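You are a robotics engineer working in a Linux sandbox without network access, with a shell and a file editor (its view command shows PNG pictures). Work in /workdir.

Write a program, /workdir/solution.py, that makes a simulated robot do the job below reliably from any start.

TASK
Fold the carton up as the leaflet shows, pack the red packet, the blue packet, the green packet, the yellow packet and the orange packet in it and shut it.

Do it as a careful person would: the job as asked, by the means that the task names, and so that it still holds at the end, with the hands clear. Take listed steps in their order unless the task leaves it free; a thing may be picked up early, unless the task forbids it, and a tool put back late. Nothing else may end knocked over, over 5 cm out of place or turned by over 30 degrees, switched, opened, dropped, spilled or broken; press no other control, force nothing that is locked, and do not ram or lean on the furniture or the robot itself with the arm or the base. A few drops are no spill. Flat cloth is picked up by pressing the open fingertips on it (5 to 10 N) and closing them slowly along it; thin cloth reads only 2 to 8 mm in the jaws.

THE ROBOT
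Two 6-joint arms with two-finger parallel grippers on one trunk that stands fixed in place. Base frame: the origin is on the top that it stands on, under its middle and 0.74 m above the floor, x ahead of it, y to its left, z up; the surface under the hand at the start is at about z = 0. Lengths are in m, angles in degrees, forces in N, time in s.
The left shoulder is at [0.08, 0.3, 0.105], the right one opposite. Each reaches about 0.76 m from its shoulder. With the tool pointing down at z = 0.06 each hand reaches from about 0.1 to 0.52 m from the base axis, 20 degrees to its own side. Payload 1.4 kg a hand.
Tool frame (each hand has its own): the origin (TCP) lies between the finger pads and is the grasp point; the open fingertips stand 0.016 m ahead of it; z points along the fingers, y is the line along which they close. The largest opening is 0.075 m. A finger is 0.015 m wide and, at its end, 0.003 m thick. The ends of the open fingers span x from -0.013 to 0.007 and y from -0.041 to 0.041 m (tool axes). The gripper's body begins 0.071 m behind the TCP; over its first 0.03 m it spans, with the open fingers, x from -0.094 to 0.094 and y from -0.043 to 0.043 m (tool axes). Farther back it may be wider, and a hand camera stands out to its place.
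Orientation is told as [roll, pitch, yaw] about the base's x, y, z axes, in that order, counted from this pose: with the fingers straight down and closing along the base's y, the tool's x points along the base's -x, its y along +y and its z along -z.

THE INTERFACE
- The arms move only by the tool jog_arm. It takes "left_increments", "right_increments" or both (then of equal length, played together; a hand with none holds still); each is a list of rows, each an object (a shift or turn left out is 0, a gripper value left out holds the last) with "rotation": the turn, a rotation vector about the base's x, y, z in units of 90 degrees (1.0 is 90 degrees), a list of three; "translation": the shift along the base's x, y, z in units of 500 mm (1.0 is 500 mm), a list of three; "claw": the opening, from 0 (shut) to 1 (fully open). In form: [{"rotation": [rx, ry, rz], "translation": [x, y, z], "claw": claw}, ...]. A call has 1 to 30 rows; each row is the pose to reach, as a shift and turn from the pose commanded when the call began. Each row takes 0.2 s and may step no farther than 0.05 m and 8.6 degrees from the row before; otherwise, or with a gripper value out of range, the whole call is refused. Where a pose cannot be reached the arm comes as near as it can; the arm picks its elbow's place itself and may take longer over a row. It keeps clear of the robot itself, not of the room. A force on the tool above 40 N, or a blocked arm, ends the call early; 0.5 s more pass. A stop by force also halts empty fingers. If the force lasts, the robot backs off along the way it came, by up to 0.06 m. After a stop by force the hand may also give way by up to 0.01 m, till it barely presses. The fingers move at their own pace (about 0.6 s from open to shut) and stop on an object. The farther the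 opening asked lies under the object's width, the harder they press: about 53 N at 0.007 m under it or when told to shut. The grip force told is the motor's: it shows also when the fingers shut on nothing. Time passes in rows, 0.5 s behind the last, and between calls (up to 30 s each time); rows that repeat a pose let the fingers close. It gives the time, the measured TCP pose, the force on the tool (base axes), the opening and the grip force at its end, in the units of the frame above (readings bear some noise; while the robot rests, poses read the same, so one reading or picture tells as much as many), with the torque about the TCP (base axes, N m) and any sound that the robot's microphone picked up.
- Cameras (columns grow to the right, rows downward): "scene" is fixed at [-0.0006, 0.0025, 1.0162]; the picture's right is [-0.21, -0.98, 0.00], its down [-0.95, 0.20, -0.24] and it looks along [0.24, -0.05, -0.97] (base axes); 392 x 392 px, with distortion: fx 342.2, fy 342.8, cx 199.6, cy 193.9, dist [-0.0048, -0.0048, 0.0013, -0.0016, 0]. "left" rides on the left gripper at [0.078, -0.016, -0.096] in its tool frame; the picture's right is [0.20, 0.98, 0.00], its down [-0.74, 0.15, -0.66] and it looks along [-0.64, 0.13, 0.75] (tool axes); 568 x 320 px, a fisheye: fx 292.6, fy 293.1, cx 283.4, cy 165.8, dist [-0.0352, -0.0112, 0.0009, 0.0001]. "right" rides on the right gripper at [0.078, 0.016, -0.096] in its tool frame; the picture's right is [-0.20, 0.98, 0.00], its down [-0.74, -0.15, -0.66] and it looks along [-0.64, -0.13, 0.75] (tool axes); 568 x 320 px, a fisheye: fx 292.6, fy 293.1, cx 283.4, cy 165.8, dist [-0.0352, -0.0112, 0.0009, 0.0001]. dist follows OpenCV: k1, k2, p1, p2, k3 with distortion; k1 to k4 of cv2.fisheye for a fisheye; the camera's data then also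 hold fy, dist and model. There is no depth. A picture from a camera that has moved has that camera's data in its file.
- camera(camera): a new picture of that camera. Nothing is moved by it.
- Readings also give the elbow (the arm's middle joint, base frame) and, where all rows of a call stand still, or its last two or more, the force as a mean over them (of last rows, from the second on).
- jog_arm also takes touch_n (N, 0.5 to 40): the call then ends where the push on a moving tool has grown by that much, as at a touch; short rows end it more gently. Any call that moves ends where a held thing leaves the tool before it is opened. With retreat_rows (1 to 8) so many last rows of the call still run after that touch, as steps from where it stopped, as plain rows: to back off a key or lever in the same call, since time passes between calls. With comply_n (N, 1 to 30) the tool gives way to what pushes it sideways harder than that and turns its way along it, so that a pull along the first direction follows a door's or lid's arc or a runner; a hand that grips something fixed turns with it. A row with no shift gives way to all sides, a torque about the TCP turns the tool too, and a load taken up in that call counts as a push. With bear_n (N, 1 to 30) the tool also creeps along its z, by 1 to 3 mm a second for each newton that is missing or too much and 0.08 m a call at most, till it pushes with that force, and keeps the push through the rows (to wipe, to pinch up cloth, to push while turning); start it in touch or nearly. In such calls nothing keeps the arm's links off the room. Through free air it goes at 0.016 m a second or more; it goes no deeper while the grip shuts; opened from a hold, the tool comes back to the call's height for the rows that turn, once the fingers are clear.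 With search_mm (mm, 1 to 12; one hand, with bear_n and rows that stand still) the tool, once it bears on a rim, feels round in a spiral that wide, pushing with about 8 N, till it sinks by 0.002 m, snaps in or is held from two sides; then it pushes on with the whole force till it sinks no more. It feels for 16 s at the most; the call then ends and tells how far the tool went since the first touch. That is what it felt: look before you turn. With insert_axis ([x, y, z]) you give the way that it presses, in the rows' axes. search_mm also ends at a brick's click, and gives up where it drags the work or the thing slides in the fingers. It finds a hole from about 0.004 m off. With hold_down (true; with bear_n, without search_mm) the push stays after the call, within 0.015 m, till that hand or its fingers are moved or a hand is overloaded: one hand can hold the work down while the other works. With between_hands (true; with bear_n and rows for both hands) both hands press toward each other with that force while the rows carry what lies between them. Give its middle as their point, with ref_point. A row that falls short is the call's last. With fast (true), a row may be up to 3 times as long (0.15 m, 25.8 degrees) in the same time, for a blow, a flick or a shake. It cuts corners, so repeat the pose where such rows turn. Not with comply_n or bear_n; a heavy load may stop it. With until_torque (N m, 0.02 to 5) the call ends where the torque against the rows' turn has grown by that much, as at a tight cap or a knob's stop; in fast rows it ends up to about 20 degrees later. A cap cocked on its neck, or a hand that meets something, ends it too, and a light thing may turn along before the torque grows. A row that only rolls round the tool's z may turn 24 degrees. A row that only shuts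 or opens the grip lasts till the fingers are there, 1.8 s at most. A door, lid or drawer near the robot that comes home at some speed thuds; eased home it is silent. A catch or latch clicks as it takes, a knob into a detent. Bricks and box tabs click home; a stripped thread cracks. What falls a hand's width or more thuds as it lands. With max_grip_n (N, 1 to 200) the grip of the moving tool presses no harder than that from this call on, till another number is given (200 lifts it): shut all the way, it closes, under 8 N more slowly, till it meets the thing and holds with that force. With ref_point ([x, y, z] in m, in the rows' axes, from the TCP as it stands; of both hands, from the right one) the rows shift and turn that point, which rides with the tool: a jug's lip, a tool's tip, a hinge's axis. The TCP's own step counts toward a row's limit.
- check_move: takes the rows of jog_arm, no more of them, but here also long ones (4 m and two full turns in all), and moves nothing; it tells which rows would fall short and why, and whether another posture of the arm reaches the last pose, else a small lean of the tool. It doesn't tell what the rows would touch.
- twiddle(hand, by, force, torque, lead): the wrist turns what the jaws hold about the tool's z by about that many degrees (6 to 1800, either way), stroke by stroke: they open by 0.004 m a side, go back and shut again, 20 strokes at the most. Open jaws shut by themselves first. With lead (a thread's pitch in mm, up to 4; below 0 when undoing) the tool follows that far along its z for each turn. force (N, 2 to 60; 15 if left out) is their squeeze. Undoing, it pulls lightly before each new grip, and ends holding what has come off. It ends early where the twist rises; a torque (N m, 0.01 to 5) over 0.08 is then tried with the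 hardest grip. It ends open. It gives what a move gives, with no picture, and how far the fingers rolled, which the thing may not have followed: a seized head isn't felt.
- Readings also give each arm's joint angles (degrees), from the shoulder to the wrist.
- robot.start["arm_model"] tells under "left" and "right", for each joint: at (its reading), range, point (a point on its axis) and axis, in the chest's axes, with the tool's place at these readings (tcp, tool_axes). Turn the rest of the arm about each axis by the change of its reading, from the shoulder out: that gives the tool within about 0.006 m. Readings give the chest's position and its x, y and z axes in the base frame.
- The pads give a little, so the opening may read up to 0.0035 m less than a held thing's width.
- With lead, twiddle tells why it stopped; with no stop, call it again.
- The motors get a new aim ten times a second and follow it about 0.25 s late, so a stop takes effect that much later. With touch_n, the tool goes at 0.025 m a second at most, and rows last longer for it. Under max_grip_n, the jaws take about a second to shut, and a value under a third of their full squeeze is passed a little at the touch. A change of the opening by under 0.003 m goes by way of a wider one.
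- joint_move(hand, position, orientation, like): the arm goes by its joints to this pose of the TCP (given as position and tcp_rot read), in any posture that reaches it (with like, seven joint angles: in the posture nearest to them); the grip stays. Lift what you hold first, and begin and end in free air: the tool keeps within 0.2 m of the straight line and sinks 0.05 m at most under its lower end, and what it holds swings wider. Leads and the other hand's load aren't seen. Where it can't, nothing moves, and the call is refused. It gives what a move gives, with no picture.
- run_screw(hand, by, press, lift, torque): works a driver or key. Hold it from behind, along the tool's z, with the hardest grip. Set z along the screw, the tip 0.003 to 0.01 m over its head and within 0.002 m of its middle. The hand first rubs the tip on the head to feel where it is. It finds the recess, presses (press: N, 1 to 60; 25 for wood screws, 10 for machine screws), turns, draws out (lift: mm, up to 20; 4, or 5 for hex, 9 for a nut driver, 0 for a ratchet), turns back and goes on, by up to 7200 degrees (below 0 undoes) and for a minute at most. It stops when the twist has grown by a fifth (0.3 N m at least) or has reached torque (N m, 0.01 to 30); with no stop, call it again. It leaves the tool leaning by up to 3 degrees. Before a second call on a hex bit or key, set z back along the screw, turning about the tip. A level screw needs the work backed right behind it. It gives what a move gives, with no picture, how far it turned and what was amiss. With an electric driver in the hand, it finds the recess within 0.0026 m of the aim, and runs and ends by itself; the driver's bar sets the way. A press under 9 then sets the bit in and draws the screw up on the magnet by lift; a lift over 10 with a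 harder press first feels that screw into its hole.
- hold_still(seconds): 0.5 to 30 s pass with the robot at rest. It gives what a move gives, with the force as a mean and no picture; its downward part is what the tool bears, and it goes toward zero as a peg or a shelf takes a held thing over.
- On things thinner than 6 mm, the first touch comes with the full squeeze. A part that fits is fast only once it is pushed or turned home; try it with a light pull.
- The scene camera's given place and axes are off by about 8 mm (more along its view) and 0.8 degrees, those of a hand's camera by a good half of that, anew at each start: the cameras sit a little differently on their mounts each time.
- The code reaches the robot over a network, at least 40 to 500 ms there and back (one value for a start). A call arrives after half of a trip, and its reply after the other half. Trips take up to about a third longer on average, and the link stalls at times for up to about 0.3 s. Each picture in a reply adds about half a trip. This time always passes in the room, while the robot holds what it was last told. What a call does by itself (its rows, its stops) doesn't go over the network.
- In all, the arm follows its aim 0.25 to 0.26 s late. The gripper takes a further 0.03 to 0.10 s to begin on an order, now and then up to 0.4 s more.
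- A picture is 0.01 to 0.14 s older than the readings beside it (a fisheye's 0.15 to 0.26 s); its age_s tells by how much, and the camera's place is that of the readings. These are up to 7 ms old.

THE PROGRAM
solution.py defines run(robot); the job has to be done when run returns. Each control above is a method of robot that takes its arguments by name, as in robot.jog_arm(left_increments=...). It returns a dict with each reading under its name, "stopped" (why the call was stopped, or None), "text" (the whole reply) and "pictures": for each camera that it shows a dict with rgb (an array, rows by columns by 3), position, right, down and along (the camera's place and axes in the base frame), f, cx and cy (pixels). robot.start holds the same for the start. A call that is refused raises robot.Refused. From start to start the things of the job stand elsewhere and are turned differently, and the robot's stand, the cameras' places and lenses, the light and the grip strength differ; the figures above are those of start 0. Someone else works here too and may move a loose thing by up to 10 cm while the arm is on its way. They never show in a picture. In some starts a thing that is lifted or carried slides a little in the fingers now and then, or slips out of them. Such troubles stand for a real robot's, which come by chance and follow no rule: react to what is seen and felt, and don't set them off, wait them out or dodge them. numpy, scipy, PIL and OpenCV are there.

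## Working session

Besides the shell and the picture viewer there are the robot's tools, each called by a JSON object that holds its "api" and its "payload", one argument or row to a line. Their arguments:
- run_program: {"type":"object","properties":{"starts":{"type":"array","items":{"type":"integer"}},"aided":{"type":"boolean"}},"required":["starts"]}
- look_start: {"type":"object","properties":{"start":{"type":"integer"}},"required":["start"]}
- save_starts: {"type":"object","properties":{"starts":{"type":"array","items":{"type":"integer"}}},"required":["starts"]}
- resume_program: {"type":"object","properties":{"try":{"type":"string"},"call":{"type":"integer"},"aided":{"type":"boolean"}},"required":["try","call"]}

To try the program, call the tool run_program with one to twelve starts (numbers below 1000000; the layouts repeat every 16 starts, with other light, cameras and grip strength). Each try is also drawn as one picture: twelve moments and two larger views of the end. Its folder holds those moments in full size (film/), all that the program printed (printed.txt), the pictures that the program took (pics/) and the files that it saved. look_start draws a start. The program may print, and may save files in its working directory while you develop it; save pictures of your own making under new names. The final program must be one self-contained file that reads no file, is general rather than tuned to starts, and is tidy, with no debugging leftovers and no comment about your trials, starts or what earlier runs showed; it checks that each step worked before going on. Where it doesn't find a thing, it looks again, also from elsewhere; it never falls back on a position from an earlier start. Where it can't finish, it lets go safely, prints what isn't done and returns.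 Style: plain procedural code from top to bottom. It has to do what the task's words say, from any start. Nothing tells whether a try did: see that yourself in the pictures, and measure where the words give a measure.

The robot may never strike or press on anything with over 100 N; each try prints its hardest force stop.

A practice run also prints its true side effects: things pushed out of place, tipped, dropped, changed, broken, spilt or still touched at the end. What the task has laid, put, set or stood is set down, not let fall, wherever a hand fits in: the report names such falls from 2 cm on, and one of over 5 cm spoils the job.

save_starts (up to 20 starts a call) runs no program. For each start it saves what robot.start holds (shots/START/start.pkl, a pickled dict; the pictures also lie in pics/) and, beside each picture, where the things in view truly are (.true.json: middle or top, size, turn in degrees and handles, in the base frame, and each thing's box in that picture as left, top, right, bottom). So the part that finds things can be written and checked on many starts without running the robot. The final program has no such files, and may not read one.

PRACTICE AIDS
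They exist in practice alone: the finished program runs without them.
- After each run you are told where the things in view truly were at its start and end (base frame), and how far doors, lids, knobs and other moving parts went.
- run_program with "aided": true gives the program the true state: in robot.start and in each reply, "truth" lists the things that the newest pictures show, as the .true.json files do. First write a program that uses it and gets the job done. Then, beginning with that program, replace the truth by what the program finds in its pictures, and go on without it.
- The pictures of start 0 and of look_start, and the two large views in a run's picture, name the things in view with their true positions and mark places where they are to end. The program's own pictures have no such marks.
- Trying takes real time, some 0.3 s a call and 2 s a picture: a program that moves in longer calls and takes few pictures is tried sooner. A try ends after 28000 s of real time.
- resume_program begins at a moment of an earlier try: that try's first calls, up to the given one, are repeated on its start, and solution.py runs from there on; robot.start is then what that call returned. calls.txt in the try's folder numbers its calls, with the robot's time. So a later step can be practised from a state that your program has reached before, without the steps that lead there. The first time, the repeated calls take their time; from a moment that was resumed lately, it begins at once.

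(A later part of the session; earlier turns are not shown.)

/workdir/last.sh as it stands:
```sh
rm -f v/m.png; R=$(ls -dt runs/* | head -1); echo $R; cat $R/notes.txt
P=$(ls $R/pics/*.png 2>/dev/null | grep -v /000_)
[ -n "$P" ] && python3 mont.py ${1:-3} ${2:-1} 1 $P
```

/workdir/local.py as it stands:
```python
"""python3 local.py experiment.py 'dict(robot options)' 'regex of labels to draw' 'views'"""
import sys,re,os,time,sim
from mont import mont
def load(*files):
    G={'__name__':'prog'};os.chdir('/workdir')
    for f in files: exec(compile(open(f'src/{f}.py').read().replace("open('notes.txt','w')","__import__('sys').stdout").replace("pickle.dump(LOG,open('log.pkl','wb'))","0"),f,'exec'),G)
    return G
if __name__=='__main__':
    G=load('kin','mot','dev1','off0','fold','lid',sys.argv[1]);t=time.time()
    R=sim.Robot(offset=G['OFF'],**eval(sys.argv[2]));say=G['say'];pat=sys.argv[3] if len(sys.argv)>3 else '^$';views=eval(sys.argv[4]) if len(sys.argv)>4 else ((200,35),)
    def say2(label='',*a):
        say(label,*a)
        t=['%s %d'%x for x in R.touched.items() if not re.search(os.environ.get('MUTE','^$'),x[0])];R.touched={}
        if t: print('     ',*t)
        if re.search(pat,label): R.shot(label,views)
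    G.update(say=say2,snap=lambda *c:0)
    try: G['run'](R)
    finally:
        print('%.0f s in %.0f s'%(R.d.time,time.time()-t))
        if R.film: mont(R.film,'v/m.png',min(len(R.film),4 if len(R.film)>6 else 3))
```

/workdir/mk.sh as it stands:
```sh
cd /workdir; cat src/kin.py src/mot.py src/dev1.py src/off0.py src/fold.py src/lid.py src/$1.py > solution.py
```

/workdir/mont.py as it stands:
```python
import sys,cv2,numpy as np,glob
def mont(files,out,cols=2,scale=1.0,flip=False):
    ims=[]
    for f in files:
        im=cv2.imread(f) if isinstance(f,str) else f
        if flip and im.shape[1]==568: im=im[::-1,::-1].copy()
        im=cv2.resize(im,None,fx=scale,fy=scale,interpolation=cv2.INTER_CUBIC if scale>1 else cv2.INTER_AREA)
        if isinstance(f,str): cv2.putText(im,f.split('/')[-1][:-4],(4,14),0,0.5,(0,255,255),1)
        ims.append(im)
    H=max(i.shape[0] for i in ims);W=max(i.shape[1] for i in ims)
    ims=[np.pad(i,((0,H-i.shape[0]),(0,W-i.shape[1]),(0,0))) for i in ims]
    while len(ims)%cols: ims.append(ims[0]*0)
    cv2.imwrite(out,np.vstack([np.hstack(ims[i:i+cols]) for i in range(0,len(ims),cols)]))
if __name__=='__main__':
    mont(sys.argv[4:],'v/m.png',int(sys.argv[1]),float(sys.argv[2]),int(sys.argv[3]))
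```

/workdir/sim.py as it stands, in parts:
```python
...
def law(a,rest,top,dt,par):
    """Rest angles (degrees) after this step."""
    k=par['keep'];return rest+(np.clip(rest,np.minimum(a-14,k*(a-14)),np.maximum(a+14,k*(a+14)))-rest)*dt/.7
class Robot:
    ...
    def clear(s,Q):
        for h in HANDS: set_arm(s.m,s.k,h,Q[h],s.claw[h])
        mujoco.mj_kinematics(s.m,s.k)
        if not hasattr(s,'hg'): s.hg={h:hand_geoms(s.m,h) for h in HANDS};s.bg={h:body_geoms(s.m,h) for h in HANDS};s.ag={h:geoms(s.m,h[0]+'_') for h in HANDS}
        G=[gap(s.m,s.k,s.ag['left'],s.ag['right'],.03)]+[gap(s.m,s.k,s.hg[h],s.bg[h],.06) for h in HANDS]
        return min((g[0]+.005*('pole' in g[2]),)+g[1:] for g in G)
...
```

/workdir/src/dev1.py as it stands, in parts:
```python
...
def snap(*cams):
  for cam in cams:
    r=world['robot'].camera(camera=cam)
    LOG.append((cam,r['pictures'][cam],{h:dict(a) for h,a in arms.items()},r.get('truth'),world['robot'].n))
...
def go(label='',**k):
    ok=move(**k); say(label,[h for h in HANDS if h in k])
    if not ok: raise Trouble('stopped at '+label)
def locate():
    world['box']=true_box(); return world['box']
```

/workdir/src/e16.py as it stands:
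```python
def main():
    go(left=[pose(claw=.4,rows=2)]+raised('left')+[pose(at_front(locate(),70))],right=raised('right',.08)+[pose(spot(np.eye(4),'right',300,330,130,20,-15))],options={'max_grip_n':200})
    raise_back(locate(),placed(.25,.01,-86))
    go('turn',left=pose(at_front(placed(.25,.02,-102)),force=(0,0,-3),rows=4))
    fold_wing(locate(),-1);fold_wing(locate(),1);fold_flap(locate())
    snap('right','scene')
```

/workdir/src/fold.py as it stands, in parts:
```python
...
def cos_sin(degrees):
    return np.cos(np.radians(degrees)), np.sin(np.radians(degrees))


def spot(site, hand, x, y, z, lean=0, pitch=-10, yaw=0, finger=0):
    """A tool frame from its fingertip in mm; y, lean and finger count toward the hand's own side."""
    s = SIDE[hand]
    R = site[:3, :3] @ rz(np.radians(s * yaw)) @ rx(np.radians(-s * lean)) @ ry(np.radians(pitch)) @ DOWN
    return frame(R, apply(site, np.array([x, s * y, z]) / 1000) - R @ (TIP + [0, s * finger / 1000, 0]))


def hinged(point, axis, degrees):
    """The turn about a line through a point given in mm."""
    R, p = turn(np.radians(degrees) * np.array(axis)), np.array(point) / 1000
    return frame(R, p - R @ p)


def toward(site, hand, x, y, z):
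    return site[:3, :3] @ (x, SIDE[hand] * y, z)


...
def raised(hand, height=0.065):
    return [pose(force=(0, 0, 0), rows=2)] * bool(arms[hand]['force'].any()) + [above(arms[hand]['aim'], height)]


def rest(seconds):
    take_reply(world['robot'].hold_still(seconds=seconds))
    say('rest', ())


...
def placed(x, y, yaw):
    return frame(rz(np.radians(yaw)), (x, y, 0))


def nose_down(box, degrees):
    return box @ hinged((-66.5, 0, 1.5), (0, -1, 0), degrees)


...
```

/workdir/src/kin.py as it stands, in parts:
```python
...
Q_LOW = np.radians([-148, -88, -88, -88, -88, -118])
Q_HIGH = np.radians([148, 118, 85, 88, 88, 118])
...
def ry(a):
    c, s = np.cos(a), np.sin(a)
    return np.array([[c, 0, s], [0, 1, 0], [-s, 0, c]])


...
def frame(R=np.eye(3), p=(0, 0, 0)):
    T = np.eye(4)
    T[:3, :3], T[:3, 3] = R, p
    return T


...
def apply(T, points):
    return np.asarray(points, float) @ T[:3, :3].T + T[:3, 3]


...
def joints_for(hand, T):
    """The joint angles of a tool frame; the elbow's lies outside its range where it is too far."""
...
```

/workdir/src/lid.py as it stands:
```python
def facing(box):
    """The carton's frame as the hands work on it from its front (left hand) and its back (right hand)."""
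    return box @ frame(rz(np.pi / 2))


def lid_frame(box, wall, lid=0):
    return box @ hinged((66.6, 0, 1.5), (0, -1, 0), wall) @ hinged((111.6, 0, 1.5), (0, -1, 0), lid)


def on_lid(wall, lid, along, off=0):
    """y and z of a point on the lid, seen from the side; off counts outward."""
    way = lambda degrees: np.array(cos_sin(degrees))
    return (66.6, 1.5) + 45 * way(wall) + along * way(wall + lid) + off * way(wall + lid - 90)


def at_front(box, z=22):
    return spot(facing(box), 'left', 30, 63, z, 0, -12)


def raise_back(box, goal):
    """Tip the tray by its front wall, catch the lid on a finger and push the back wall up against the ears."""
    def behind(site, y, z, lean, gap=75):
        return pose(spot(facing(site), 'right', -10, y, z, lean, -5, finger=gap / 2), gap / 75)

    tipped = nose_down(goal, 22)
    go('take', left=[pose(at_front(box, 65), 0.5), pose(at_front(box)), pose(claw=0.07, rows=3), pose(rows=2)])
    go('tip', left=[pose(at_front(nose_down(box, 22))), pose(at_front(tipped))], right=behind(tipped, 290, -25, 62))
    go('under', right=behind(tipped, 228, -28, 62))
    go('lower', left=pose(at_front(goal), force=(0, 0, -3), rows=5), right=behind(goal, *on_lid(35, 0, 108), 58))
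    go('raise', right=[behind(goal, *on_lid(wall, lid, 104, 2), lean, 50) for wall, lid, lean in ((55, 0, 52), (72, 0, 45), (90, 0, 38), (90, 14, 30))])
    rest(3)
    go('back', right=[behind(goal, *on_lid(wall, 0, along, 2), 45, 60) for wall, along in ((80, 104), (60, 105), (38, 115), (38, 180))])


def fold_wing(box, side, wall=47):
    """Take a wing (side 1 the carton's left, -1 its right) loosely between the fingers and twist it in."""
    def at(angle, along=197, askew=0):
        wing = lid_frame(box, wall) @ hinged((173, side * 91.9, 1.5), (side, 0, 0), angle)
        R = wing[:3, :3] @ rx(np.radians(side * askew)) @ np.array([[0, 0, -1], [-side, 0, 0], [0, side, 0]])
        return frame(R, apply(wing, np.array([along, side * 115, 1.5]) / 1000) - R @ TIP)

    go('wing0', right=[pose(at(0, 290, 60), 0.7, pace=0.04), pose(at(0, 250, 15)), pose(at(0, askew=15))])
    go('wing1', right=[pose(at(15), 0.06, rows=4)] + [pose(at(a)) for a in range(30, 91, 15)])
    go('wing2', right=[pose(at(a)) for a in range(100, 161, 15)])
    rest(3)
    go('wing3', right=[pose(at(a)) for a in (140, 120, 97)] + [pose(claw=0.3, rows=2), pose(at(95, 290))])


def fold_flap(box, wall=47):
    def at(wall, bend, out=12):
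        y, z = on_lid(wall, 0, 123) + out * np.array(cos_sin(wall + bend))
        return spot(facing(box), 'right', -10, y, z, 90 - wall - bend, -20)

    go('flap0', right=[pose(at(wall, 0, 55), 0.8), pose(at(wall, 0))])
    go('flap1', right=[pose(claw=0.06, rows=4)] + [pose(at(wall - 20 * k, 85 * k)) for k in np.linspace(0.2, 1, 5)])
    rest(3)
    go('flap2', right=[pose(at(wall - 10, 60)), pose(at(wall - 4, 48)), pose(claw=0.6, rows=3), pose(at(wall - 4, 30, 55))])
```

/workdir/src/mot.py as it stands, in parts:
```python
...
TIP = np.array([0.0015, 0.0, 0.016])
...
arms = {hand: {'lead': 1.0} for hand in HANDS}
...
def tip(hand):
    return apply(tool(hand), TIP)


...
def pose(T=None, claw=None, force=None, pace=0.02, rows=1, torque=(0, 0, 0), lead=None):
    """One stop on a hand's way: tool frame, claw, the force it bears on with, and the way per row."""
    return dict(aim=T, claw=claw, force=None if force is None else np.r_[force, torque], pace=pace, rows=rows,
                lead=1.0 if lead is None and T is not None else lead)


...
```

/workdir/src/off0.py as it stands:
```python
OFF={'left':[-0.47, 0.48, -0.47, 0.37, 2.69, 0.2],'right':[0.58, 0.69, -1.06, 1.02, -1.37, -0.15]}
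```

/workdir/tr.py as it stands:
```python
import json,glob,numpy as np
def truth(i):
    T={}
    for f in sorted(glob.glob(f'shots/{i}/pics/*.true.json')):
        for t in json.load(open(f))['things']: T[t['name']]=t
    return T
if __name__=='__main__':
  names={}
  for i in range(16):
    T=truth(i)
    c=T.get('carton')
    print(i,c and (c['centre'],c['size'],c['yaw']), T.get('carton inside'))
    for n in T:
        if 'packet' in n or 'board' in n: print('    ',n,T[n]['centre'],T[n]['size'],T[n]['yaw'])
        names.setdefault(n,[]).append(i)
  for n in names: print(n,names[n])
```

View /workdir/v/m.png

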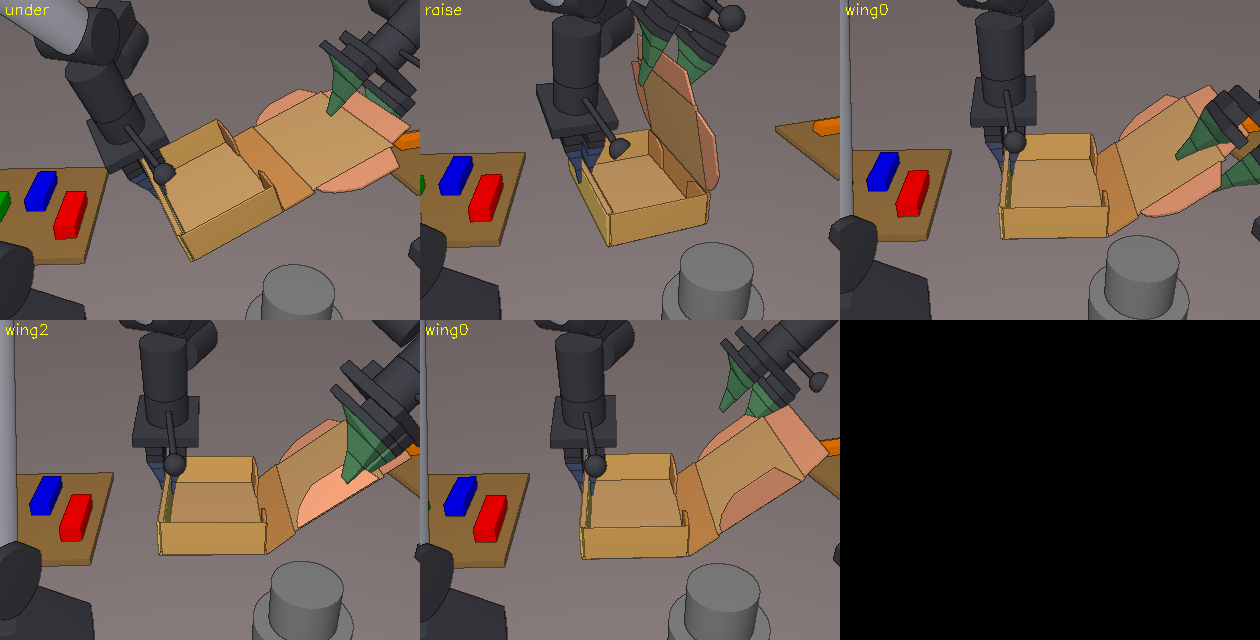

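```bash
cd /workdir && cat > t21.py <<'EOF'
import sim,local,itertools,mujoco
import numpy as np
G=local.load('kin','mot','dev1','off0','fold','lid');globals().update({k:v for k,v in G.items() if k[0]!='_'})
R=sim.Robot()
def wing(box,B,side,a,askew,along=200,w=121):
    W=lid_frame(box,B)@hinged((173,side*91.9,1.5),(side,0,0),a)
    Rt=W[:3,:3]@np.array([[0,0,-1],[-side,0,0],[0,side,0]])@ry(np.radians(askew))
    return frame(Rt,apply(W,np.array([along,side*w,1.5])/1000)-Rt@TIP)
print(wing(np.eye(4),0,1,0,20))
res=[]
for x0,y0,yaw,tilt in itertools.product((.24,.27),(0,.03),(-120,-110,-100,-90,-80),(0,20,35)):
    box=nose_down(placed(x0,y0,yaw),tilt)
    ql=joints_for('left',at_front(box))
    for side in (1,-1):
        room=[];cl=[]
        for a,B,al in ((0,42,240),(0,42,200),(40,48,200),(70,55,200),(100,60,200),(130,60,200),(158,60,200),(90,45,250)):
            T=wing(box,B,side,a,20,al);q=joints_for('right',T);m=np.degrees(np.minimum(q-Q_LOW,Q_HIGH-q));room.append((round(m.min()),int(m.argmin())+1,a))
            R.claw={'left':0,'right':.1};c=R.clear({'left':ql,'right':q});cl.append((round(c[0]*1000),*c[1:],a))
        res.append((min(min(room)[0],min(cl)[0]-12),side,x0,y0,yaw,tilt,min(room),min(cl)))
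for side in (1,-1):
  for r in sorted([r for r in res if r[1]==side],key=lambda r:-r[0]-r[6][0]/100)[:12]: print(r)
EOF
python3 t21.py
```

```text
[[ 0.3  0.  -0.9  0.2]
 [-0.9  0.  -0.3  0.1]
 [ 0.   1.   0.   0. ]
 [ 0.   0.   0.   1. ]]
(17, 1, 0.24, 0.03, -120, 0, (17, 4, 0), (30, '', '', 0))
(17, 1, 0.27, 0.03, -120, 0, (17, 4, 100), (30, '', '', 0))
(12, 1, 0.24, 0.03, -110, 0, (12, 4, 0), (26, 'l_j518', 'r_plate22', 100))
(12, 1, 0.27, 0, -120, 0, (12, 4, 0), (30, '', '', 0))
(11, 1, 0.27, 0.03, -110, 0, (11, 4, 0), (30, '', '', 0))
(10, 1, 0.24, 0, -120, 0, (10, 4, 0), (30, '', '', 0))
(6, 1, 0.24, 0, -110, 0, (6, 4, 0), (22, 'l_j518', 'r_plate22', 100))
(5, 1, 0.27, 0, -110, 0, (5, 4, 0), (26, 'l_j518', 'r_plate22', 100))
(2, 1, 0.24, 0.03, -100, 0, (3, 4, 0), (14, 'l_j518', 'r_root9', 100))
(0, 1, 0.27, 0.03, -100, 0, (0, 4, 0), (19, 'l_j518', 'r_plate22', 100))
(-3, 1, 0.24, 0, -100, 0, (-2, 4, 0), (9, 'l_j518', 'r_root9', 100))
(-5, 1, 0.27, 0, -100, 0, (-5, 4, 0), (14, 'l_j518', 'r_root9', 100))
(7, -1, 0.27, 0.03, -100, 0, (11, 1, 0), (19, 'r_plate22', 'r_sh13', 0))
(5, -1, 0.27, 0.03, -110, 0, (15, 1, 0), (17, 'r_j518', 'pole', 40))
(1, -1, 0.24, 0.03, -100, 0, (1, 1, 0), (15, 'r_cam25', 'r_up14', 0))
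(-6, -1, 0.27, 0, -110, 0, (6, 1, 0), (6, 'r_cam25', 'r_up14', 0))
(-13, -1, 0.24, 0.03, -90, 0, (-10, 1, 0), (-1, 'r_plate22', 'r_sh13', 0))
(-14, -1, 0.27, 0.03, -90, 0, (11, 4, 130), (-2, 'r_plate22', 'r_sh13', 0))
(-15, -1, 0.24, 0, -110, 0, (-1, 1, 0), (-3, 'r_cam25', 'r_up14', 0))
(-16, -1, 0.24, 0, -90, 20, (-16, 4, 100), (30, '', '', 0))
(-17, -1, 0.27, 0, -120, 0, (13, 1, 0), (-5, 'r_j518', 'pole', 40))
(-17, -1, 0.27, 0, -100, 0, (-6, 1, 0), (-5, 'r_cam25', 'r_up14', 0))
(-17, -1, 0.24, 0, -100, 20, (-17, 4, 100), (30, '', '', 0))
(-17, -1, 0.24, 0, -80, 20, (-17, 4, 130), (28, 'l_brk19', 'r_j518', 130))
```

```bash
cd /workdir && python3 - <<'EOF'
s=open('src/lid.py').read()
a=s.index('def fold_wing');b=s.index('def fold_flap')
s=s[:a]+'''def fold_wing(box, side):
    """Take a wing (side 1 the carton's left, -1 its right) by its corner and twist it in."""
    def at(wall, angle, along=205):
        wing = lid_frame(box, wall) @ hinged((173, side * 91.9, 1.5), (side, 0, 0), angle)
        R = wing[:3, :3] @ np.array([[0, 0, -1], [-side, 0, 0], [0, side, 0]])
        return frame(R, apply(wing, np.array([along, side * 123, 1.5]) / 1000) - R @ TIP)

    go('wing0', right=[pose(at(55, 50, 295), 0.7, pace=0.04), pose(at(46, 15, 245)), pose(at(44, 12))])
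    go('wing1', right=[pose(at(48, 12), 0, rows=4), pose(rows=2)] + [pose(at(min(40 + a / 3, 60), a)) for a in range(30, 91, 15)])
    go('wing2', right=[pose(at(60, a)) for a in range(100, 161, 15)])
    rest(3)
    go('wing3', right=[pose(at(wall, a)) for wall, a in ((58, 140), (52, 120), (46, 97))] + [pose(claw=0.25, rows=3), pose(at(46, 90, 295))])


'''+s[b:]
s=s.replace("'left', 30, 63, z, 0, -12","'left', 45, 63, z, 0, -5").replace("'right', -10, y, z, lean, -5, finger=gap / 2","'right', -25, y, z, lean, pitch, finger=gap / 2").replace('lean, gap=75','lean, gap=75, pitch=0').replace("lean, 50) for wall, lid, lean in ((55, 0, 52), (72, 0, 45), (90, 0, 38), (90, 14, 30))","lean, 50, -15) for wall, lid, lean in ((55, 0, 52), (72, 0, 45), (90, 0, 40), (90, 12, 35))").replace('wall=47','wall=44')
open('src/lid.py','w').write(s)
EOF
sed -i 's/placed(.25,.02,-102)/placed(.27,.03,-108)/;s/placed(.25,.01,-86)/placed(.26,.02,-88)/' src/e16.py
MUTE='l_...:[FI]$' python3 local.py e16 "dict(box=(.233,.01,-91),fold=dict(LS=86,RS=86,RF=88,RB=88,LF=88,LB=88,F=89,T=80,I=99,B=6),mu=1.2,lay=1)" 'raise|wing[2]|flap[012]' '((165,30),)'
```

```text
3  box=233,10,1,-91,0 B=3 F=90 I=99 LB=88 LF=90 LS=89 L=-1 RB=88 RF=90 RS=89 T=80 | l -63,45,70 e0,0,0 f-11,-9,-3 w30 | r 339,73,130 e0,0,0 f2,10,6 w75
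4 take box=234,9,1,-90,0 T=82 | l -63,45,22 e0,0,0 f0,1,7 w9
5 tip box=254,27,26,-88,21 B=2 F=89 I=101 L=-2 T=79 | l -66,44,22 e-3,-7,0 f-4,-12,-1 w9 | r 252,-19,135 e0,0,0 f2,-1,5 w75
6 under box=256,27,26,-88,21 B=1 T=80 | r 196,-21,109 e0,0,0 f7,10,5 w75
7 lower box=260,20,2,-87,1 B=26 F=90 I=100 L=11 | l -63,43,22 e-1,-3,0 f-11,-10,1 w9 | r 173,-27,118 e2,1,-3 f-3,-1,6 w75
      r_fin:P 1 r_tip:L 1
8 raise box=258,23,1,-88,0 B=89 I=101 LB=90 RB=90 | r 31,-23,164 e1,0,1 f9,-5,-6 w50
      r_tip:L 2
9 rest box=257,23,1,-88,0 B=90 L=9
      r_tip:L 1
10 back box=258,21,2,-88,0 B=39 LB=88 L=-1 RB=88 | r 225,-23,160 e0,0,0 f-9,-9,-6 w60
      r_tip:L 1 r_fin:P 0
11 turn box=260,35,2,-109,0 I=100 T=81 | l -64,42,22 e-2,-13,0 f-4,-16,1 w9
12 wing0 box=267,32,1,-109,0 I=99 T=82 | r 161,-130,102 e0,0,0 f8,-4,7 w53
13 wing1 box=270,31,2,-108,0 F=89 | r 107,-105,137 e0,0,0 f8,-2,-8 w0
14 wing2 box=271,30,2,-108,0 I=98 | r 124,-77,127 e0,0,0 f-7,0,7 w0
15 rest box=273,31,2,-108,0 F=90 I=99 T=81
16 wing3 box=275,29,1,-108,0 F=89 T=82 | r 200,-112,187 e0,0,0 f-4,8,-6 w19
17 wing0 box=276,29,2,-109,0 | r 160,124,102 e0,0,0 f4,1,7 w52
   ! 18 jog_arm PEAK 37 N
18 wing1 box=280,30,2,-109,0 B=65 F=90 LW=90 L=3 P=-9 | r 114,92,144 e4,3,7 f-1,6,8 w1
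      r_tip:LW 147 r_fin:P 28 r_root:P 41 r_tip:L 28 r_tip:P 13
   ! 19 jog_arm PEAK 34 N
19 wing2 box=274,39,2,-108,1 B=55 I=100 LW=150 L=-2 P=-8 RS=90 T=80 | r 151,78,128 e15,11,2 f-4,4,10 w3
      r_tip:L 48 r_tip:P 20 r_fin:P 9 r_tip:LW 120
20 rest box=274,40,2,-107,1 LW=154 T=81
      r_tip:L 29 r_tip:P 12 r_fin:P 2 r_tip:LW 110
21 wing3 box=279,31,1,-109,0 B=39 I=99 LW=92 L=-1 P=0 RS=89 | r 204,92,187 e0,0,0 f-4,-10,-9 w19
      r_tip:L 26 r_tip:P 11 r_fin:P 7 r_tip:LW 103
22 flap0 box=280,28,1,-109,0 | r 194,-12,126 e0,0,0 f11,4,6 w60
23 flap1 box=281,28,1,-109,0 B=25 L=2 P=79 T=82 | r 216,-13,83 e2,0,2 f12,1,-4 w5
      r_fin:P 4 r_tip:P 7
24 rest box=282,28,1,-109,0 B=26 L=1 P=80 T=81
      r_tip:P 4 r_fin:P 3
25 flap2 box=282,28,2,-109,0 B=29 I=100 L=-1 P=43 | r 212,-14,161 e0,0,0 f-7,-4,9 w45
      r_tip:P 3 r_fin:P 2
83 s in 28 s
```

```bash
cd /workdir && cat > src/e16.py <<'EOF'
def main():
    go(left=[pose(claw=.4,rows=2)]+raised('left')+[pose(at_front(locate(),70))],right=raised('right',.08)+[pose(spot(np.eye(4),'right',300,330,130,20,-15))],options={'max_grip_n':200})
    raise_back(locate(),placed(.26,.0,-88))
    go('turn',left=[pose(at_front(placed(.27,.02,-108)),rows=4),pose(force=(0,0,-3),lead=0)])
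    fold_wing(locate(),-1);snap('right');fold_wing(locate(),1);snap('right');fold_flap(locate())
    snap('right','left')
EOF
sh mk.sh e16
```

```text
(no output)
```

{"api": "resume_program", "payload": {
  "try": "041_start0",
  "call": 163,
  "aided": true
}}

```text
start 0: the program ran to its end; ended at 483 s after 31 calls; force stops 0; side effects: spares box front is still touched; spares box inner is still touched; picture: runs/043_start0/film.png
truly, at the start (base frame, m): carton middle [0.17, -0.045, 0.002], turned -119.0 degrees; red packet middle [0.272, 0.208, 0.019], turned 167.0 degrees; carton inside top [0.172, -0.046, 0.003], turned -119.0 degrees; blue packet middle [0.343, 0.248, 0.018], turned 167.0 degrees; green packet middle [0.297, 0.315, 0.019], turned 167.0 degrees; yellow packet middle [0.265, -0.42, 0.018], turned 93.0 degrees; orange packet middle [0.343, -0.375, 0.018], turned 93.0 degrees; left order board middle [0.314, 0.255, 0.005], turned 77.0 degrees; carton lid flap middle [0.391, -0.169, 0.002], turned to 0.0 degrees (shut 90.0, open 0.0); right order board middle [0.304, -0.398, 0.005], turned 3.0 degrees; carton right lid wing middle [0.271, -0.226, 0.002], turned to 0.0 degrees (shut 90.0, open 0.0); carton lid middle [0.322, -0.13, 0.002], turned to -0.0 degrees (shut 90.0, open 0.0); carton right back ear middle [0.19, -0.192, 0.002], turned to 0.0 degrees (shut 90.0, open 0.0); carton back wall middle [0.248, -0.089, 0.002], turned to -0.0 degrees (shut 90.0, open 0.0); carton left lid wing middle [0.377, -0.036, 0.002], turned to 0.0 degrees (shut 90.0, open 0.0); orange t-shirt middle [0.411, 0.579, 0.035], its own corners (two of the hem, then the upper outer ends) [[0.383, 0.545, 0.006], [0.394, 0.603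, 0.005], [0.379, 0.665, 0.005], [0.448, 0.531, 0.005]], the middle of its top edge [0.427, 0.635, 0.026], 20% lying open
truly, at the end (base frame, m): carton middle [0.268, 0.017, 0.002], turned 162.0 degrees; red packet middle [0.272, 0.208, 0.019], turned 167.0 degrees; carton inside top [0.267, 0.016, 0.003], turned 162.0 degrees; blue packet middle [0.343, 0.248, 0.018], turned 167.0 degrees; green packet middle [0.297, 0.315, 0.019], turned 167.0 degrees; yellow packet middle [0.265, -0.44, 0.018], turned 94.0 degrees; orange packet middle [0.342, -0.395, 0.018], turned 94.0 degrees; carton wall top middle [0.287, 0.077, 0.047], turned to 80.3 degrees (shut 90.0, open 0.0); carton inner wall middle [0.286, 0.075, 0.026], turned to 100.2 degrees (shut 90.0, open 0.0); carton front wall middle [0.288, 0.081, 0.024], turned to 89.7 degrees (shut 90.0, open 0.0); carton lid flap middle [0.204, -0.182, 0.114], turned to 43.8 degrees (shut 90.0, open 0.0); carton left side middle [0.36, -0.012, 0.024], turned to 88.7 degrees (shut 90.0, open 0.0); carton right front ear middle [0.222, 0.098, 0.025], turned to 89.6 degrees (shut 90.0, open 0.0); carton lid middle [0.22, -0.13, 0.061], turned to 0.6 degrees (shut 90.0, open 0.0); carton left back ear middle [0.316, -0.066, 0.025], turned to 88.0 degrees (shut 90.0, open 0.0); carton right lid wing middle [0.135, -0.095, 0.077], turned to 88.5 degrees (shut 90.0, open 0.0)
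truly, parts that move: carton lid flap turns from 90 (shut) to 0 (open) degrees: 0 at the start, -20.2 to 79.2 on the way, 43.8 at the end; carton right lid wing turns from 90 (shut) to 0 (open) degrees: 0 at the start, 0 to 152.8 on the way, 88.5 at the end; carton lid turns from 90 (shut) to 0 (open) degrees: -0 at the start, -0.4 to 12.4 on the way, 0.6 at the end; carton right back ear turns from 90 (shut) to 0 (open) degrees: 0 at the start, 0 to 87.2 on the way, 87.2 at the end; carton back wall turns from 90 (shut) to 0 (open) degrees: -0 at the start, -0 to 58.1 on the way, 43.6 at the end; carton left lid wing turns from 90 (shut) to 0 (open) degrees: 0 at the start, 0 to 153.1 on the way, 88.8 at the end; carton front wall turns from 90 (shut) to 0 (open) degrees: 89.4 at the start, 89.4 to 90.5 on the way, 89.7 at the end; carton inner wall turns from 90 (shut) to 0 (open) degrees: 98.7 at the start, 98.7 to 100.4 on the way, 100.2 at the end
```

```bash
cd /workdir && sh last.sh 2
```

```text
runs/043_start0
3  box=233,-30,2,269,0 F=89 I=99 LB=87 LS=89 RB=87 RF=90 RS=89 T=80 | l -66,47,70 e-1,1,0 f-3,-4,-2 w30 | r 298,72,129 e-1,0,-1 f-3,-3,-3 w0
4 take F=90 I=100 | l -62,45,21 e1,0,-1 f-1,1,4 w9
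5 tip box=259,8,26,-88,21 | l -67,47,22 e-4,1,0 f3,3,1 w9 | r 253,-26,135 e0,-1,0 f0,0,0 w75
6 under box=258,8,26,-88,21 | r 197,-25,109 e0,-2,0 f2,4,1 w75
7 lower box=261,-2,3,-88,2 L=12 P=1 | l -63,45,21 e2,1,-1 f-5,-2,0 w9 | r 174,-26,116 e4,0,-6 f-1,0,0 w75
8 raise box=258,2,2,-89,0 LB=90 L=9 | r 31,-26,160 e2,-3,-3 f4,-2,-3 w50
9 rest
10 back box=258,1,2,-88,0 B=43 LB=88 L=1 | r 229,-19,156 e4,4,-4 f-3,-3,-2 w60
11 turn box=267,16,2,252,0 L=0 | l -66,45,21 e2,-1,-1 f0,-1,0 w9
12 wing0 box=267,17,2,252,0 | r 163,-122,102 e0,0,0 f1,-1,1 w53
13 wing1 box=268,17,2,252,0 L=2 RW=88 | r 109,-95,135 e-1,-3,-1 f2,-1,-3 w2
14 wing2 box=267,17,3,252,1 P=-19 RW=153 | r 127,-66,128 e0,-4,2 f-3,-1,2 w2
15 rest
16 wing3 P=-8 RW=88 | r 203,-92,188 e-1,0,1 f0,1,-2 w19
18 wing0 L=0 | r 163,121,100 e1,-1,-2 f2,0,2 w52
19 wing1 box=268,17,3,252,1 B=58 LW=89 L=2 | r 108,92,137 e-1,1,0 f-2,4,2 w2
20 wing2 box=268,18,2,251,0 B=56 LW=153 L=3 P=-20 | r 126,66,127 e-1,2,0 f-3,4,3 w2
21 rest box=268,18,2,252,0 B=55
22 wing3 box=267,17,2,252,0 B=44 LW=89 P=-9 | r 203,94,188 e1,2,0 f0,-3,-3 w19
24 flap0 LF=90 L=0 | r 196,-12,128 e0,-2,1 f3,2,3 w60
25 flap1 box=268,17,2,252,0 L=1 P=79 | r 218,-12,81 e2,-1,0 f4,1,0 w5
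26 rest
   ! 27 jog_arm stopped in row 4 (right hand): the held thing left the tool; the commanded pose is now the measured one
29 flap2 P=44 | r 215,-12,163 e0,-1,2 f-2,-1,2 w45
```

View /workdir/v/m.png

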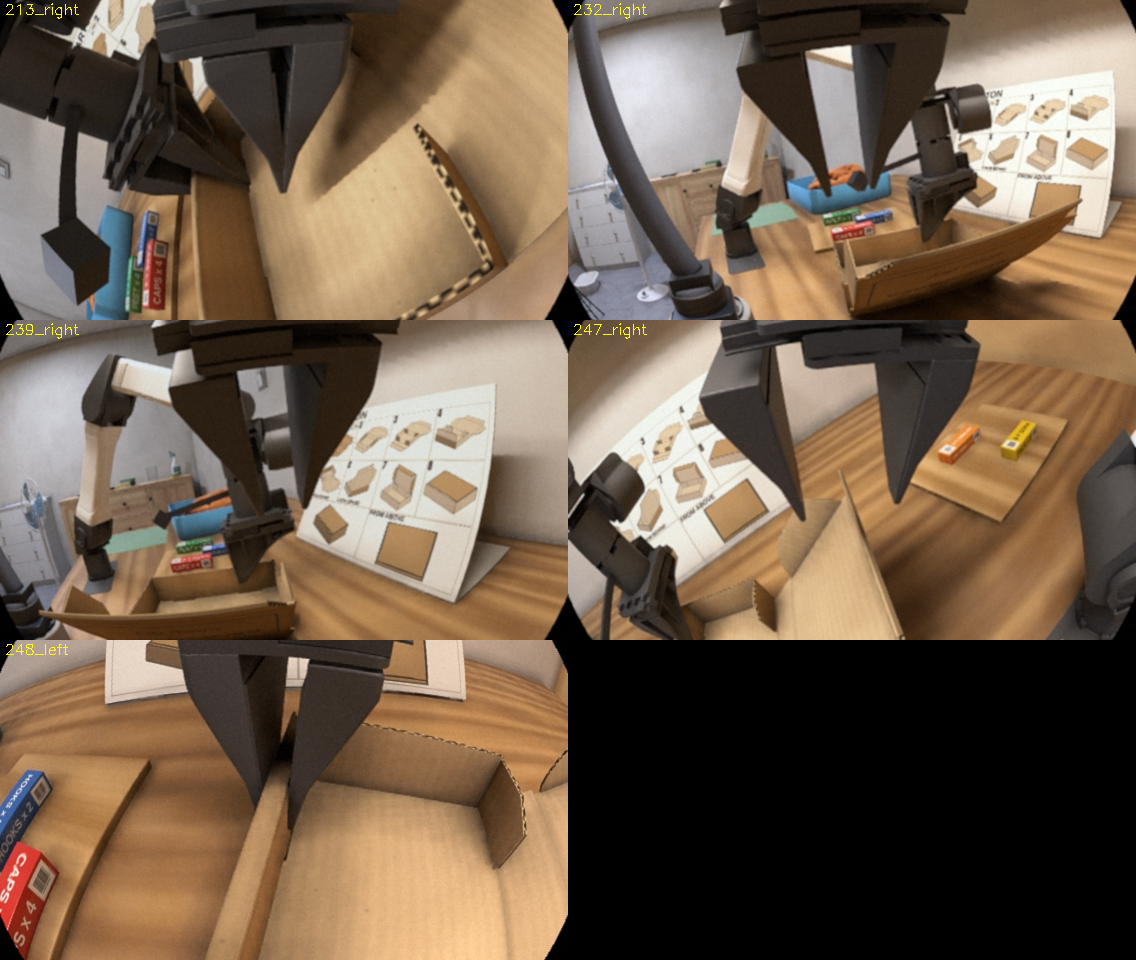

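```bash
cd /workdir && cat >> src/lid.py <<'EOF'


def shut(box, flap=45):
    """The right hand brings the lid over and backs the carton; the left tucks the flap in behind the front wall."""
    site = facing(box)

    def lid(wall, angle, along, lean, gap=0, force=0):
        T = spot(site, 'right', 0, *on_lid(wall, angle, along, 3), lean, -8, finger=-gap / 2 - 1)
        return pose(T, gap / 75, toward(site, 'right', 0, -min(force, 2), -force))

    def front(y, z, inward=0, down=0, lean=45, **more):
        return pose(spot(site, 'left', 0, y, z, lean, -8), 0, toward(site, 'left', 0, -inward, -down), **more)

    def tuck(angle, bend, off=3, **more):
        y, z = on_lid(90, angle, 123) + 20 * np.array(cos_sin(90 + angle + bend)) + off * np.array(cos_sin(angle + bend))
        return front(-y, z, **more)

    go('ready', right=[lid(35, 0, 190, 55), lid(27, 0, 170, 62), lid(30, 0, 100, 62)], left=[front(85, 70), front(76, 28), front(70, 28)])
    go('up', right=[lid(45, 0, 98, 62), lid(65, 0, 80, 60), lid(85, 0, 58, 55), lid(90, 15, 54, 50, 20, 1)])
    go('over', right=[lid(90, 35, 55, 45, 45, 1), lid(90, 48, 57, 42, 70, 1)])
    go('over', right=[lid(90, 60, 59, 43, 75, 1)], left=[front(110, 70)])
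    go('flap', left=[tuck(60, flap - 10, 30), tuck(60, flap)])
    go('tuck', left=[tuck(61, 70, inward=2, down=1), tuck(63, 95, inward=4), tuck(66, 120, inward=4, lean=50)], right=[pose(), pose(), lid(90, 65, 59, 42, 75, 1)])
    go('in', left=[tuck(73, 118, inward=4, down=1, lean=50), tuck(78, 112, inward=4, down=1)], right=[lid(90, 72, 60, 39, 75, 1), lid(90, 79, 62, 35, 75, 2)])
    go('out', left=front(90, 60))
    go('shut', right=[lid(90, 85, 63, 33, 75, 4), lid(90, 91, 64, 30, 75, 7)])
    rest(3)
    go('off', right=[lid(90, 85, 55, 30, 75), pose(spot(site, 'right', 0, 80, 90, 30, -8))])
    rest(5)
EOF
cat > src/e17.py <<'EOF'
def main():
    if tip('left')[2]<.04:
        arms['left']['claw']=.07
        go('turn',left=[pose(at_front(placed(.26,.02,-90)),rows=4),pose(claw=.4,rows=3),pose(at_front(placed(.26,.02,-90),70))])
    shut(locate())
    snap('right','left')
EOF
python3 - <<'EOF'
s=open('/workdir/sim.py').read()
s=s.replace("np.maximum(a+14,k*(a+14)))","np.maximum(a+14+.8*np.maximum(rest,0),k*(a+14)))")
open('/workdir/sim.py','w').write(s)
EOF
python3 local.py e17 "dict(box=(.26,.02,-90),fold=dict(LS=86,RS=86,RF=88,RB=88,LF=88,LB=88,F=89,T=80,I=99,B=50,LW=89,RW=89,P=44),mu=1.2,lay=0)" 'ready|up|over|flap|tuck|in|out|shut|off' '((180,15),)'
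```

```text
3 ready box=260,20,1,-90,0 B=39 F=90 I=99 LB=88 LF=90 LW=89 LS=89 L=-2 P=44 RB=88 RF=90 RW=89 RS=89 T=80 | l -70,1,29 e0,1,1 f-6,-2,7 w0 | r 194,0,71 e0,0,0 f16,9,0 w0
      l_tip:F 1
4 up B=91 LB=90 L=14 RB=90 | r 62,-2,93 e-1,-2,2 f8,-9,0 w20
      l_tip:F 3 r_tip:L 3
5 over box=261,20,1,-90,0 LB=92 L=45 RB=92 | r 54,-3,63 e1,-2,0 f9,-8,0 w70
      l_tip:F 7 r_tip:L 3
6 over box=262,31,1,-90,0 LB=90 L=51 RB=90 | l -99,-2,70 e0,0,0 f5,0,-8 w0 | r 53,-2,56 e-3,0,4 f4,1,10 w75
      r_tip:L 2 l_tip:F 1
7 flap box=262,34,1,-91,0 B=90 L=48 P=45 | l -50,0,101 e-4,3,-4 f-4,0,7 w0
      r_tip:L 10 l_tip:P 5 l_fin:P 1
8 tuck box=264,37,1,-90,0 L=47 P=97 | l -29,-1,76 e0,3,0 f-3,0,7 w0 | r 55,-2,59 e-5,2,10 f12,-9,4 w75
      l_fin:P 4 r_tip:L 8
9 in box=264,41,1,-89,0 B=91 L=59 P=108 | l -34,0,47 e-2,3,-5 f-7,-9,-4 w0 | r 50,-2,53 e-8,3,14 f12,-8,4 w75
      l_fin:P 4 r_tip:L 8
10 out box=264,42,1,-89,0 B=87 LB=89 L=70 P=60 RB=89 | l -68,-3,60 e0,0,0 f5,0,-8 w0
      l_fin:P 3 r_tip:L 7
11 shut B=90 LB=90 L=72 P=50 RB=90 | r 47,-2,44 e-10,3,14 f13,-9,9 w75
      r_tip:L 11 l_tip:P 3
12 rest L=73 P=49
      l_tip:P 3 r_tip:L 11
13 off box=263,51,1,-91,0 B=58 LB=88 L=45 P=60 RB=88 | r 111,0,90 e0,1,0 f-3,-1,-7 w75
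      l_tip:P 3 r_tip:L 11
14 rest B=57 L=46
29 s in 8 s
```

View /workdir/v/m.png

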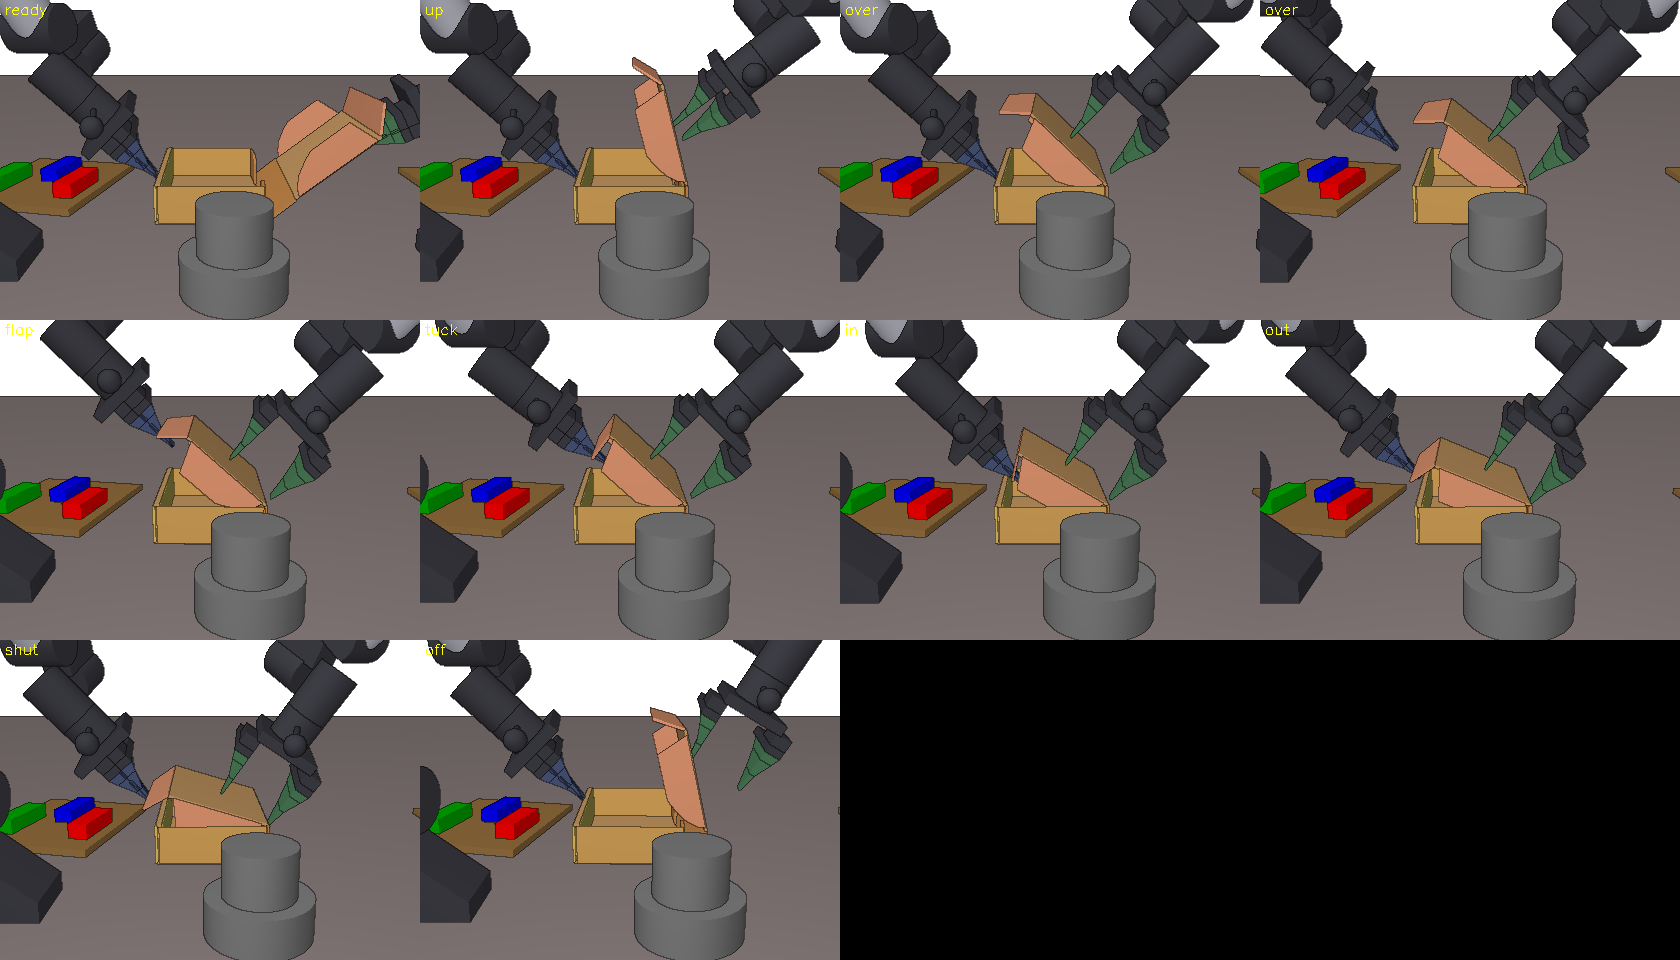

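```bash
cd /workdir && python3 - <<'EOF'
s=open('/workdir/local.py').read()
s=s.replace("        if t: print","""        if os.environ.get('CARD'):
            f=sim.np.zeros(6);D={}
            for i,(a,b) in enumerate(R.d.contact.geom):
                sim.mujoco.mj_contactForce(R.m,R.d,i,f);k=R.m.geom(a).name+'-'+R.m.geom(b).name
                if not re.search('_|table|board',k): D[k]=D.get(k,0)+f[0]
            t+=['%s %.1f'%x for x in D.items() if x[1]>.2]
        if t: print""")
open('/workdir/local.py','w').write(s)
EOF
CARD=1 python3 local.py e17 "dict(box=(.26,.02,-90),fold=dict(LS=86,RS=86,RF=88,RB=88,LF=88,LB=88,F=89,T=80,I=99,B=50,LW=89,RW=89,P=44),mu=1.2,lay=0)" | sed -n 3,14p
```

```text
4 up B=91 LB=90 L=14 RB=90 | r 62,-2,93 e-1,-2,2 f8,-9,0 w20
      l_tip:F 3 r_tip:L 3 LB-B 1.0 RB-B 1.0
5 over box=261,20,1,-90,0 LB=92 L=45 RB=92 | r 54,-3,63 e1,-2,0 f9,-8,0 w70
      l_tip:F 7 r_tip:L 3 LB-B 1.5 RB-B 1.5
6 over box=262,31,1,-90,0 LB=90 L=51 RB=90 | l -99,-2,70 e0,0,0 f5,0,-8 w0 | r 53,-2,56 e-3,0,4 f4,1,10 w75
      r_tip:L 2 l_tip:F 1 LB-B 0.7 RB-B 0.8
7 flap box=262,34,1,-91,0 B=90 L=48 P=45 | l -50,0,101 e-4,3,-4 f-4,0,7 w0
      r_tip:L 10 l_tip:P 5 l_fin:P 1
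8 tuck box=264,37,1,-90,0 L=47 P=97 | l -29,-1,76 e0,3,0 f-3,0,7 w0 | r 55,-2,59 e-5,2,10 f12,-9,4 w75
      l_fin:P 4 r_tip:L 8 LB-B 0.9 RB-B 0.8
9 in box=264,41,1,-89,0 B=91 L=59 P=108 | l -34,0,47 e-2,3,-5 f-7,-9,-4 w0 | r 50,-2,53 e-8,3,14 f12,-8,4 w75
      l_fin:P 4 r_tip:L 8 LB-B 0.9 RB-B 0.9
```

```bash
cd /workdir && sed -i "s/                if not re.search('_|table|board',k)/                if re.search(os.environ['CARD'],k): print('   ',k,G['apply'](G['inverse'](R.box()),R.d.contact.pos[i])*1000,R.d.contact.frame[i][:3],f[:3],R.d.contact.dist[i]*1000)\n&/" local.py && CARD=r_ python3 local.py e17 "dict(box=(.26,.02,-90),fold=dict(LS=86,RS=86,RF=88,RB=88,LF=88,LB=88,F=89,T=80,I=99,B=50,LW=89,RW=89,P=44),mu=1.2,lay=0)" | sed -n 3,24p
```

```text
4 up B=91 LB=90 L=14 RB=90 | r 62,-2,93 e-1,-2,2 f8,-9,0 w20
    r_tip1-L [ 53.4  -8.9 102.2] [-0.   1.  -0.2] [ 1.6 -0.4  0.8] -0.02291679725257972
      l_tip:F 3 r_tip:L 3 LB-B 1.0 RB-B 1.0
5 over box=261,20,1,-90,0 LB=92 L=45 RB=92 | r 54,-3,63 e1,-2,0 f9,-8,0 w70
    r_tip1-L [25.9 -8.8 87.3] [-0.   0.7 -0.7] [2.  0.4 0.1] -0.027491680745273774
      l_tip:F 7 r_tip:L 3 LB-B 1.5 RB-B 1.5
6 over box=262,31,1,-90,0 LB=90 L=51 RB=90 | l -99,-2,70 e0,0,0 f5,0,-8 w0 | r 53,-2,56 e-3,0,4 f4,1,10 w75
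    r_tip1-L [25.1 -8.5 81.3] [ 0.   0.6 -0.8] [1.2 0.4 0.1] -0.019765189901775376
      r_tip:L 2 l_tip:F 1 LB-B 0.7 RB-B 0.8
7 flap box=262,34,1,-91,0 B=90 L=48 P=45 | l -50,0,101 e-4,3,-4 f-4,0,7 w0
    r_tip1-L [27.  -8.5 83.2] [ 0.   0.7 -0.7] [ 2.4 -1.   0.2] -0.03262843899521199
      r_tip:L 10 l_tip:P 5 l_fin:P 1
8 tuck box=264,37,1,-90,0 L=47 P=97 | l -29,-1,76 e0,3,0 f-3,0,7 w0 | r 55,-2,59 e-5,2,10 f12,-9,4 w75
    r_tip1-L [27.8 -8.5 84.1] [-0.   0.7 -0.7] [6.6 0.9 1. ] -0.08719989153387896
      l_fin:P 4 r_tip:L 8 LB-B 0.9 RB-B 0.8
9 in box=264,41,1,-89,0 B=91 L=59 P=108 | l -34,0,47 e-2,3,-5 f-7,-9,-4 w0 | r 50,-2,53 e-8,3,14 f12,-8,4 w75
    r_tip1-L [20.7 -8.4 75.3] [-0.   0.5 -0.9] [6.6 0.7 0.1] -0.08982535225958153
      l_fin:P 4 r_tip:L 8 LB-B 0.9 RB-B 0.9
10 out box=264,42,1,-89,0 B=87 LB=89 L=70 P=60 RB=89 | l -68,-3,60 e0,0,0 f5,0,-8 w0
    r_tip1-L [20.5 -8.5 69. ] [-0.   0.4 -0.9] [ 1.4 -0.9 -0.4] -0.01897184349376204
      l_fin:P 3 r_tip:L 7
11 shut B=90 LB=90 L=72 P=50 RB=90 | r 47,-2,44 e-10,3,14 f13,-9,9 w75
```

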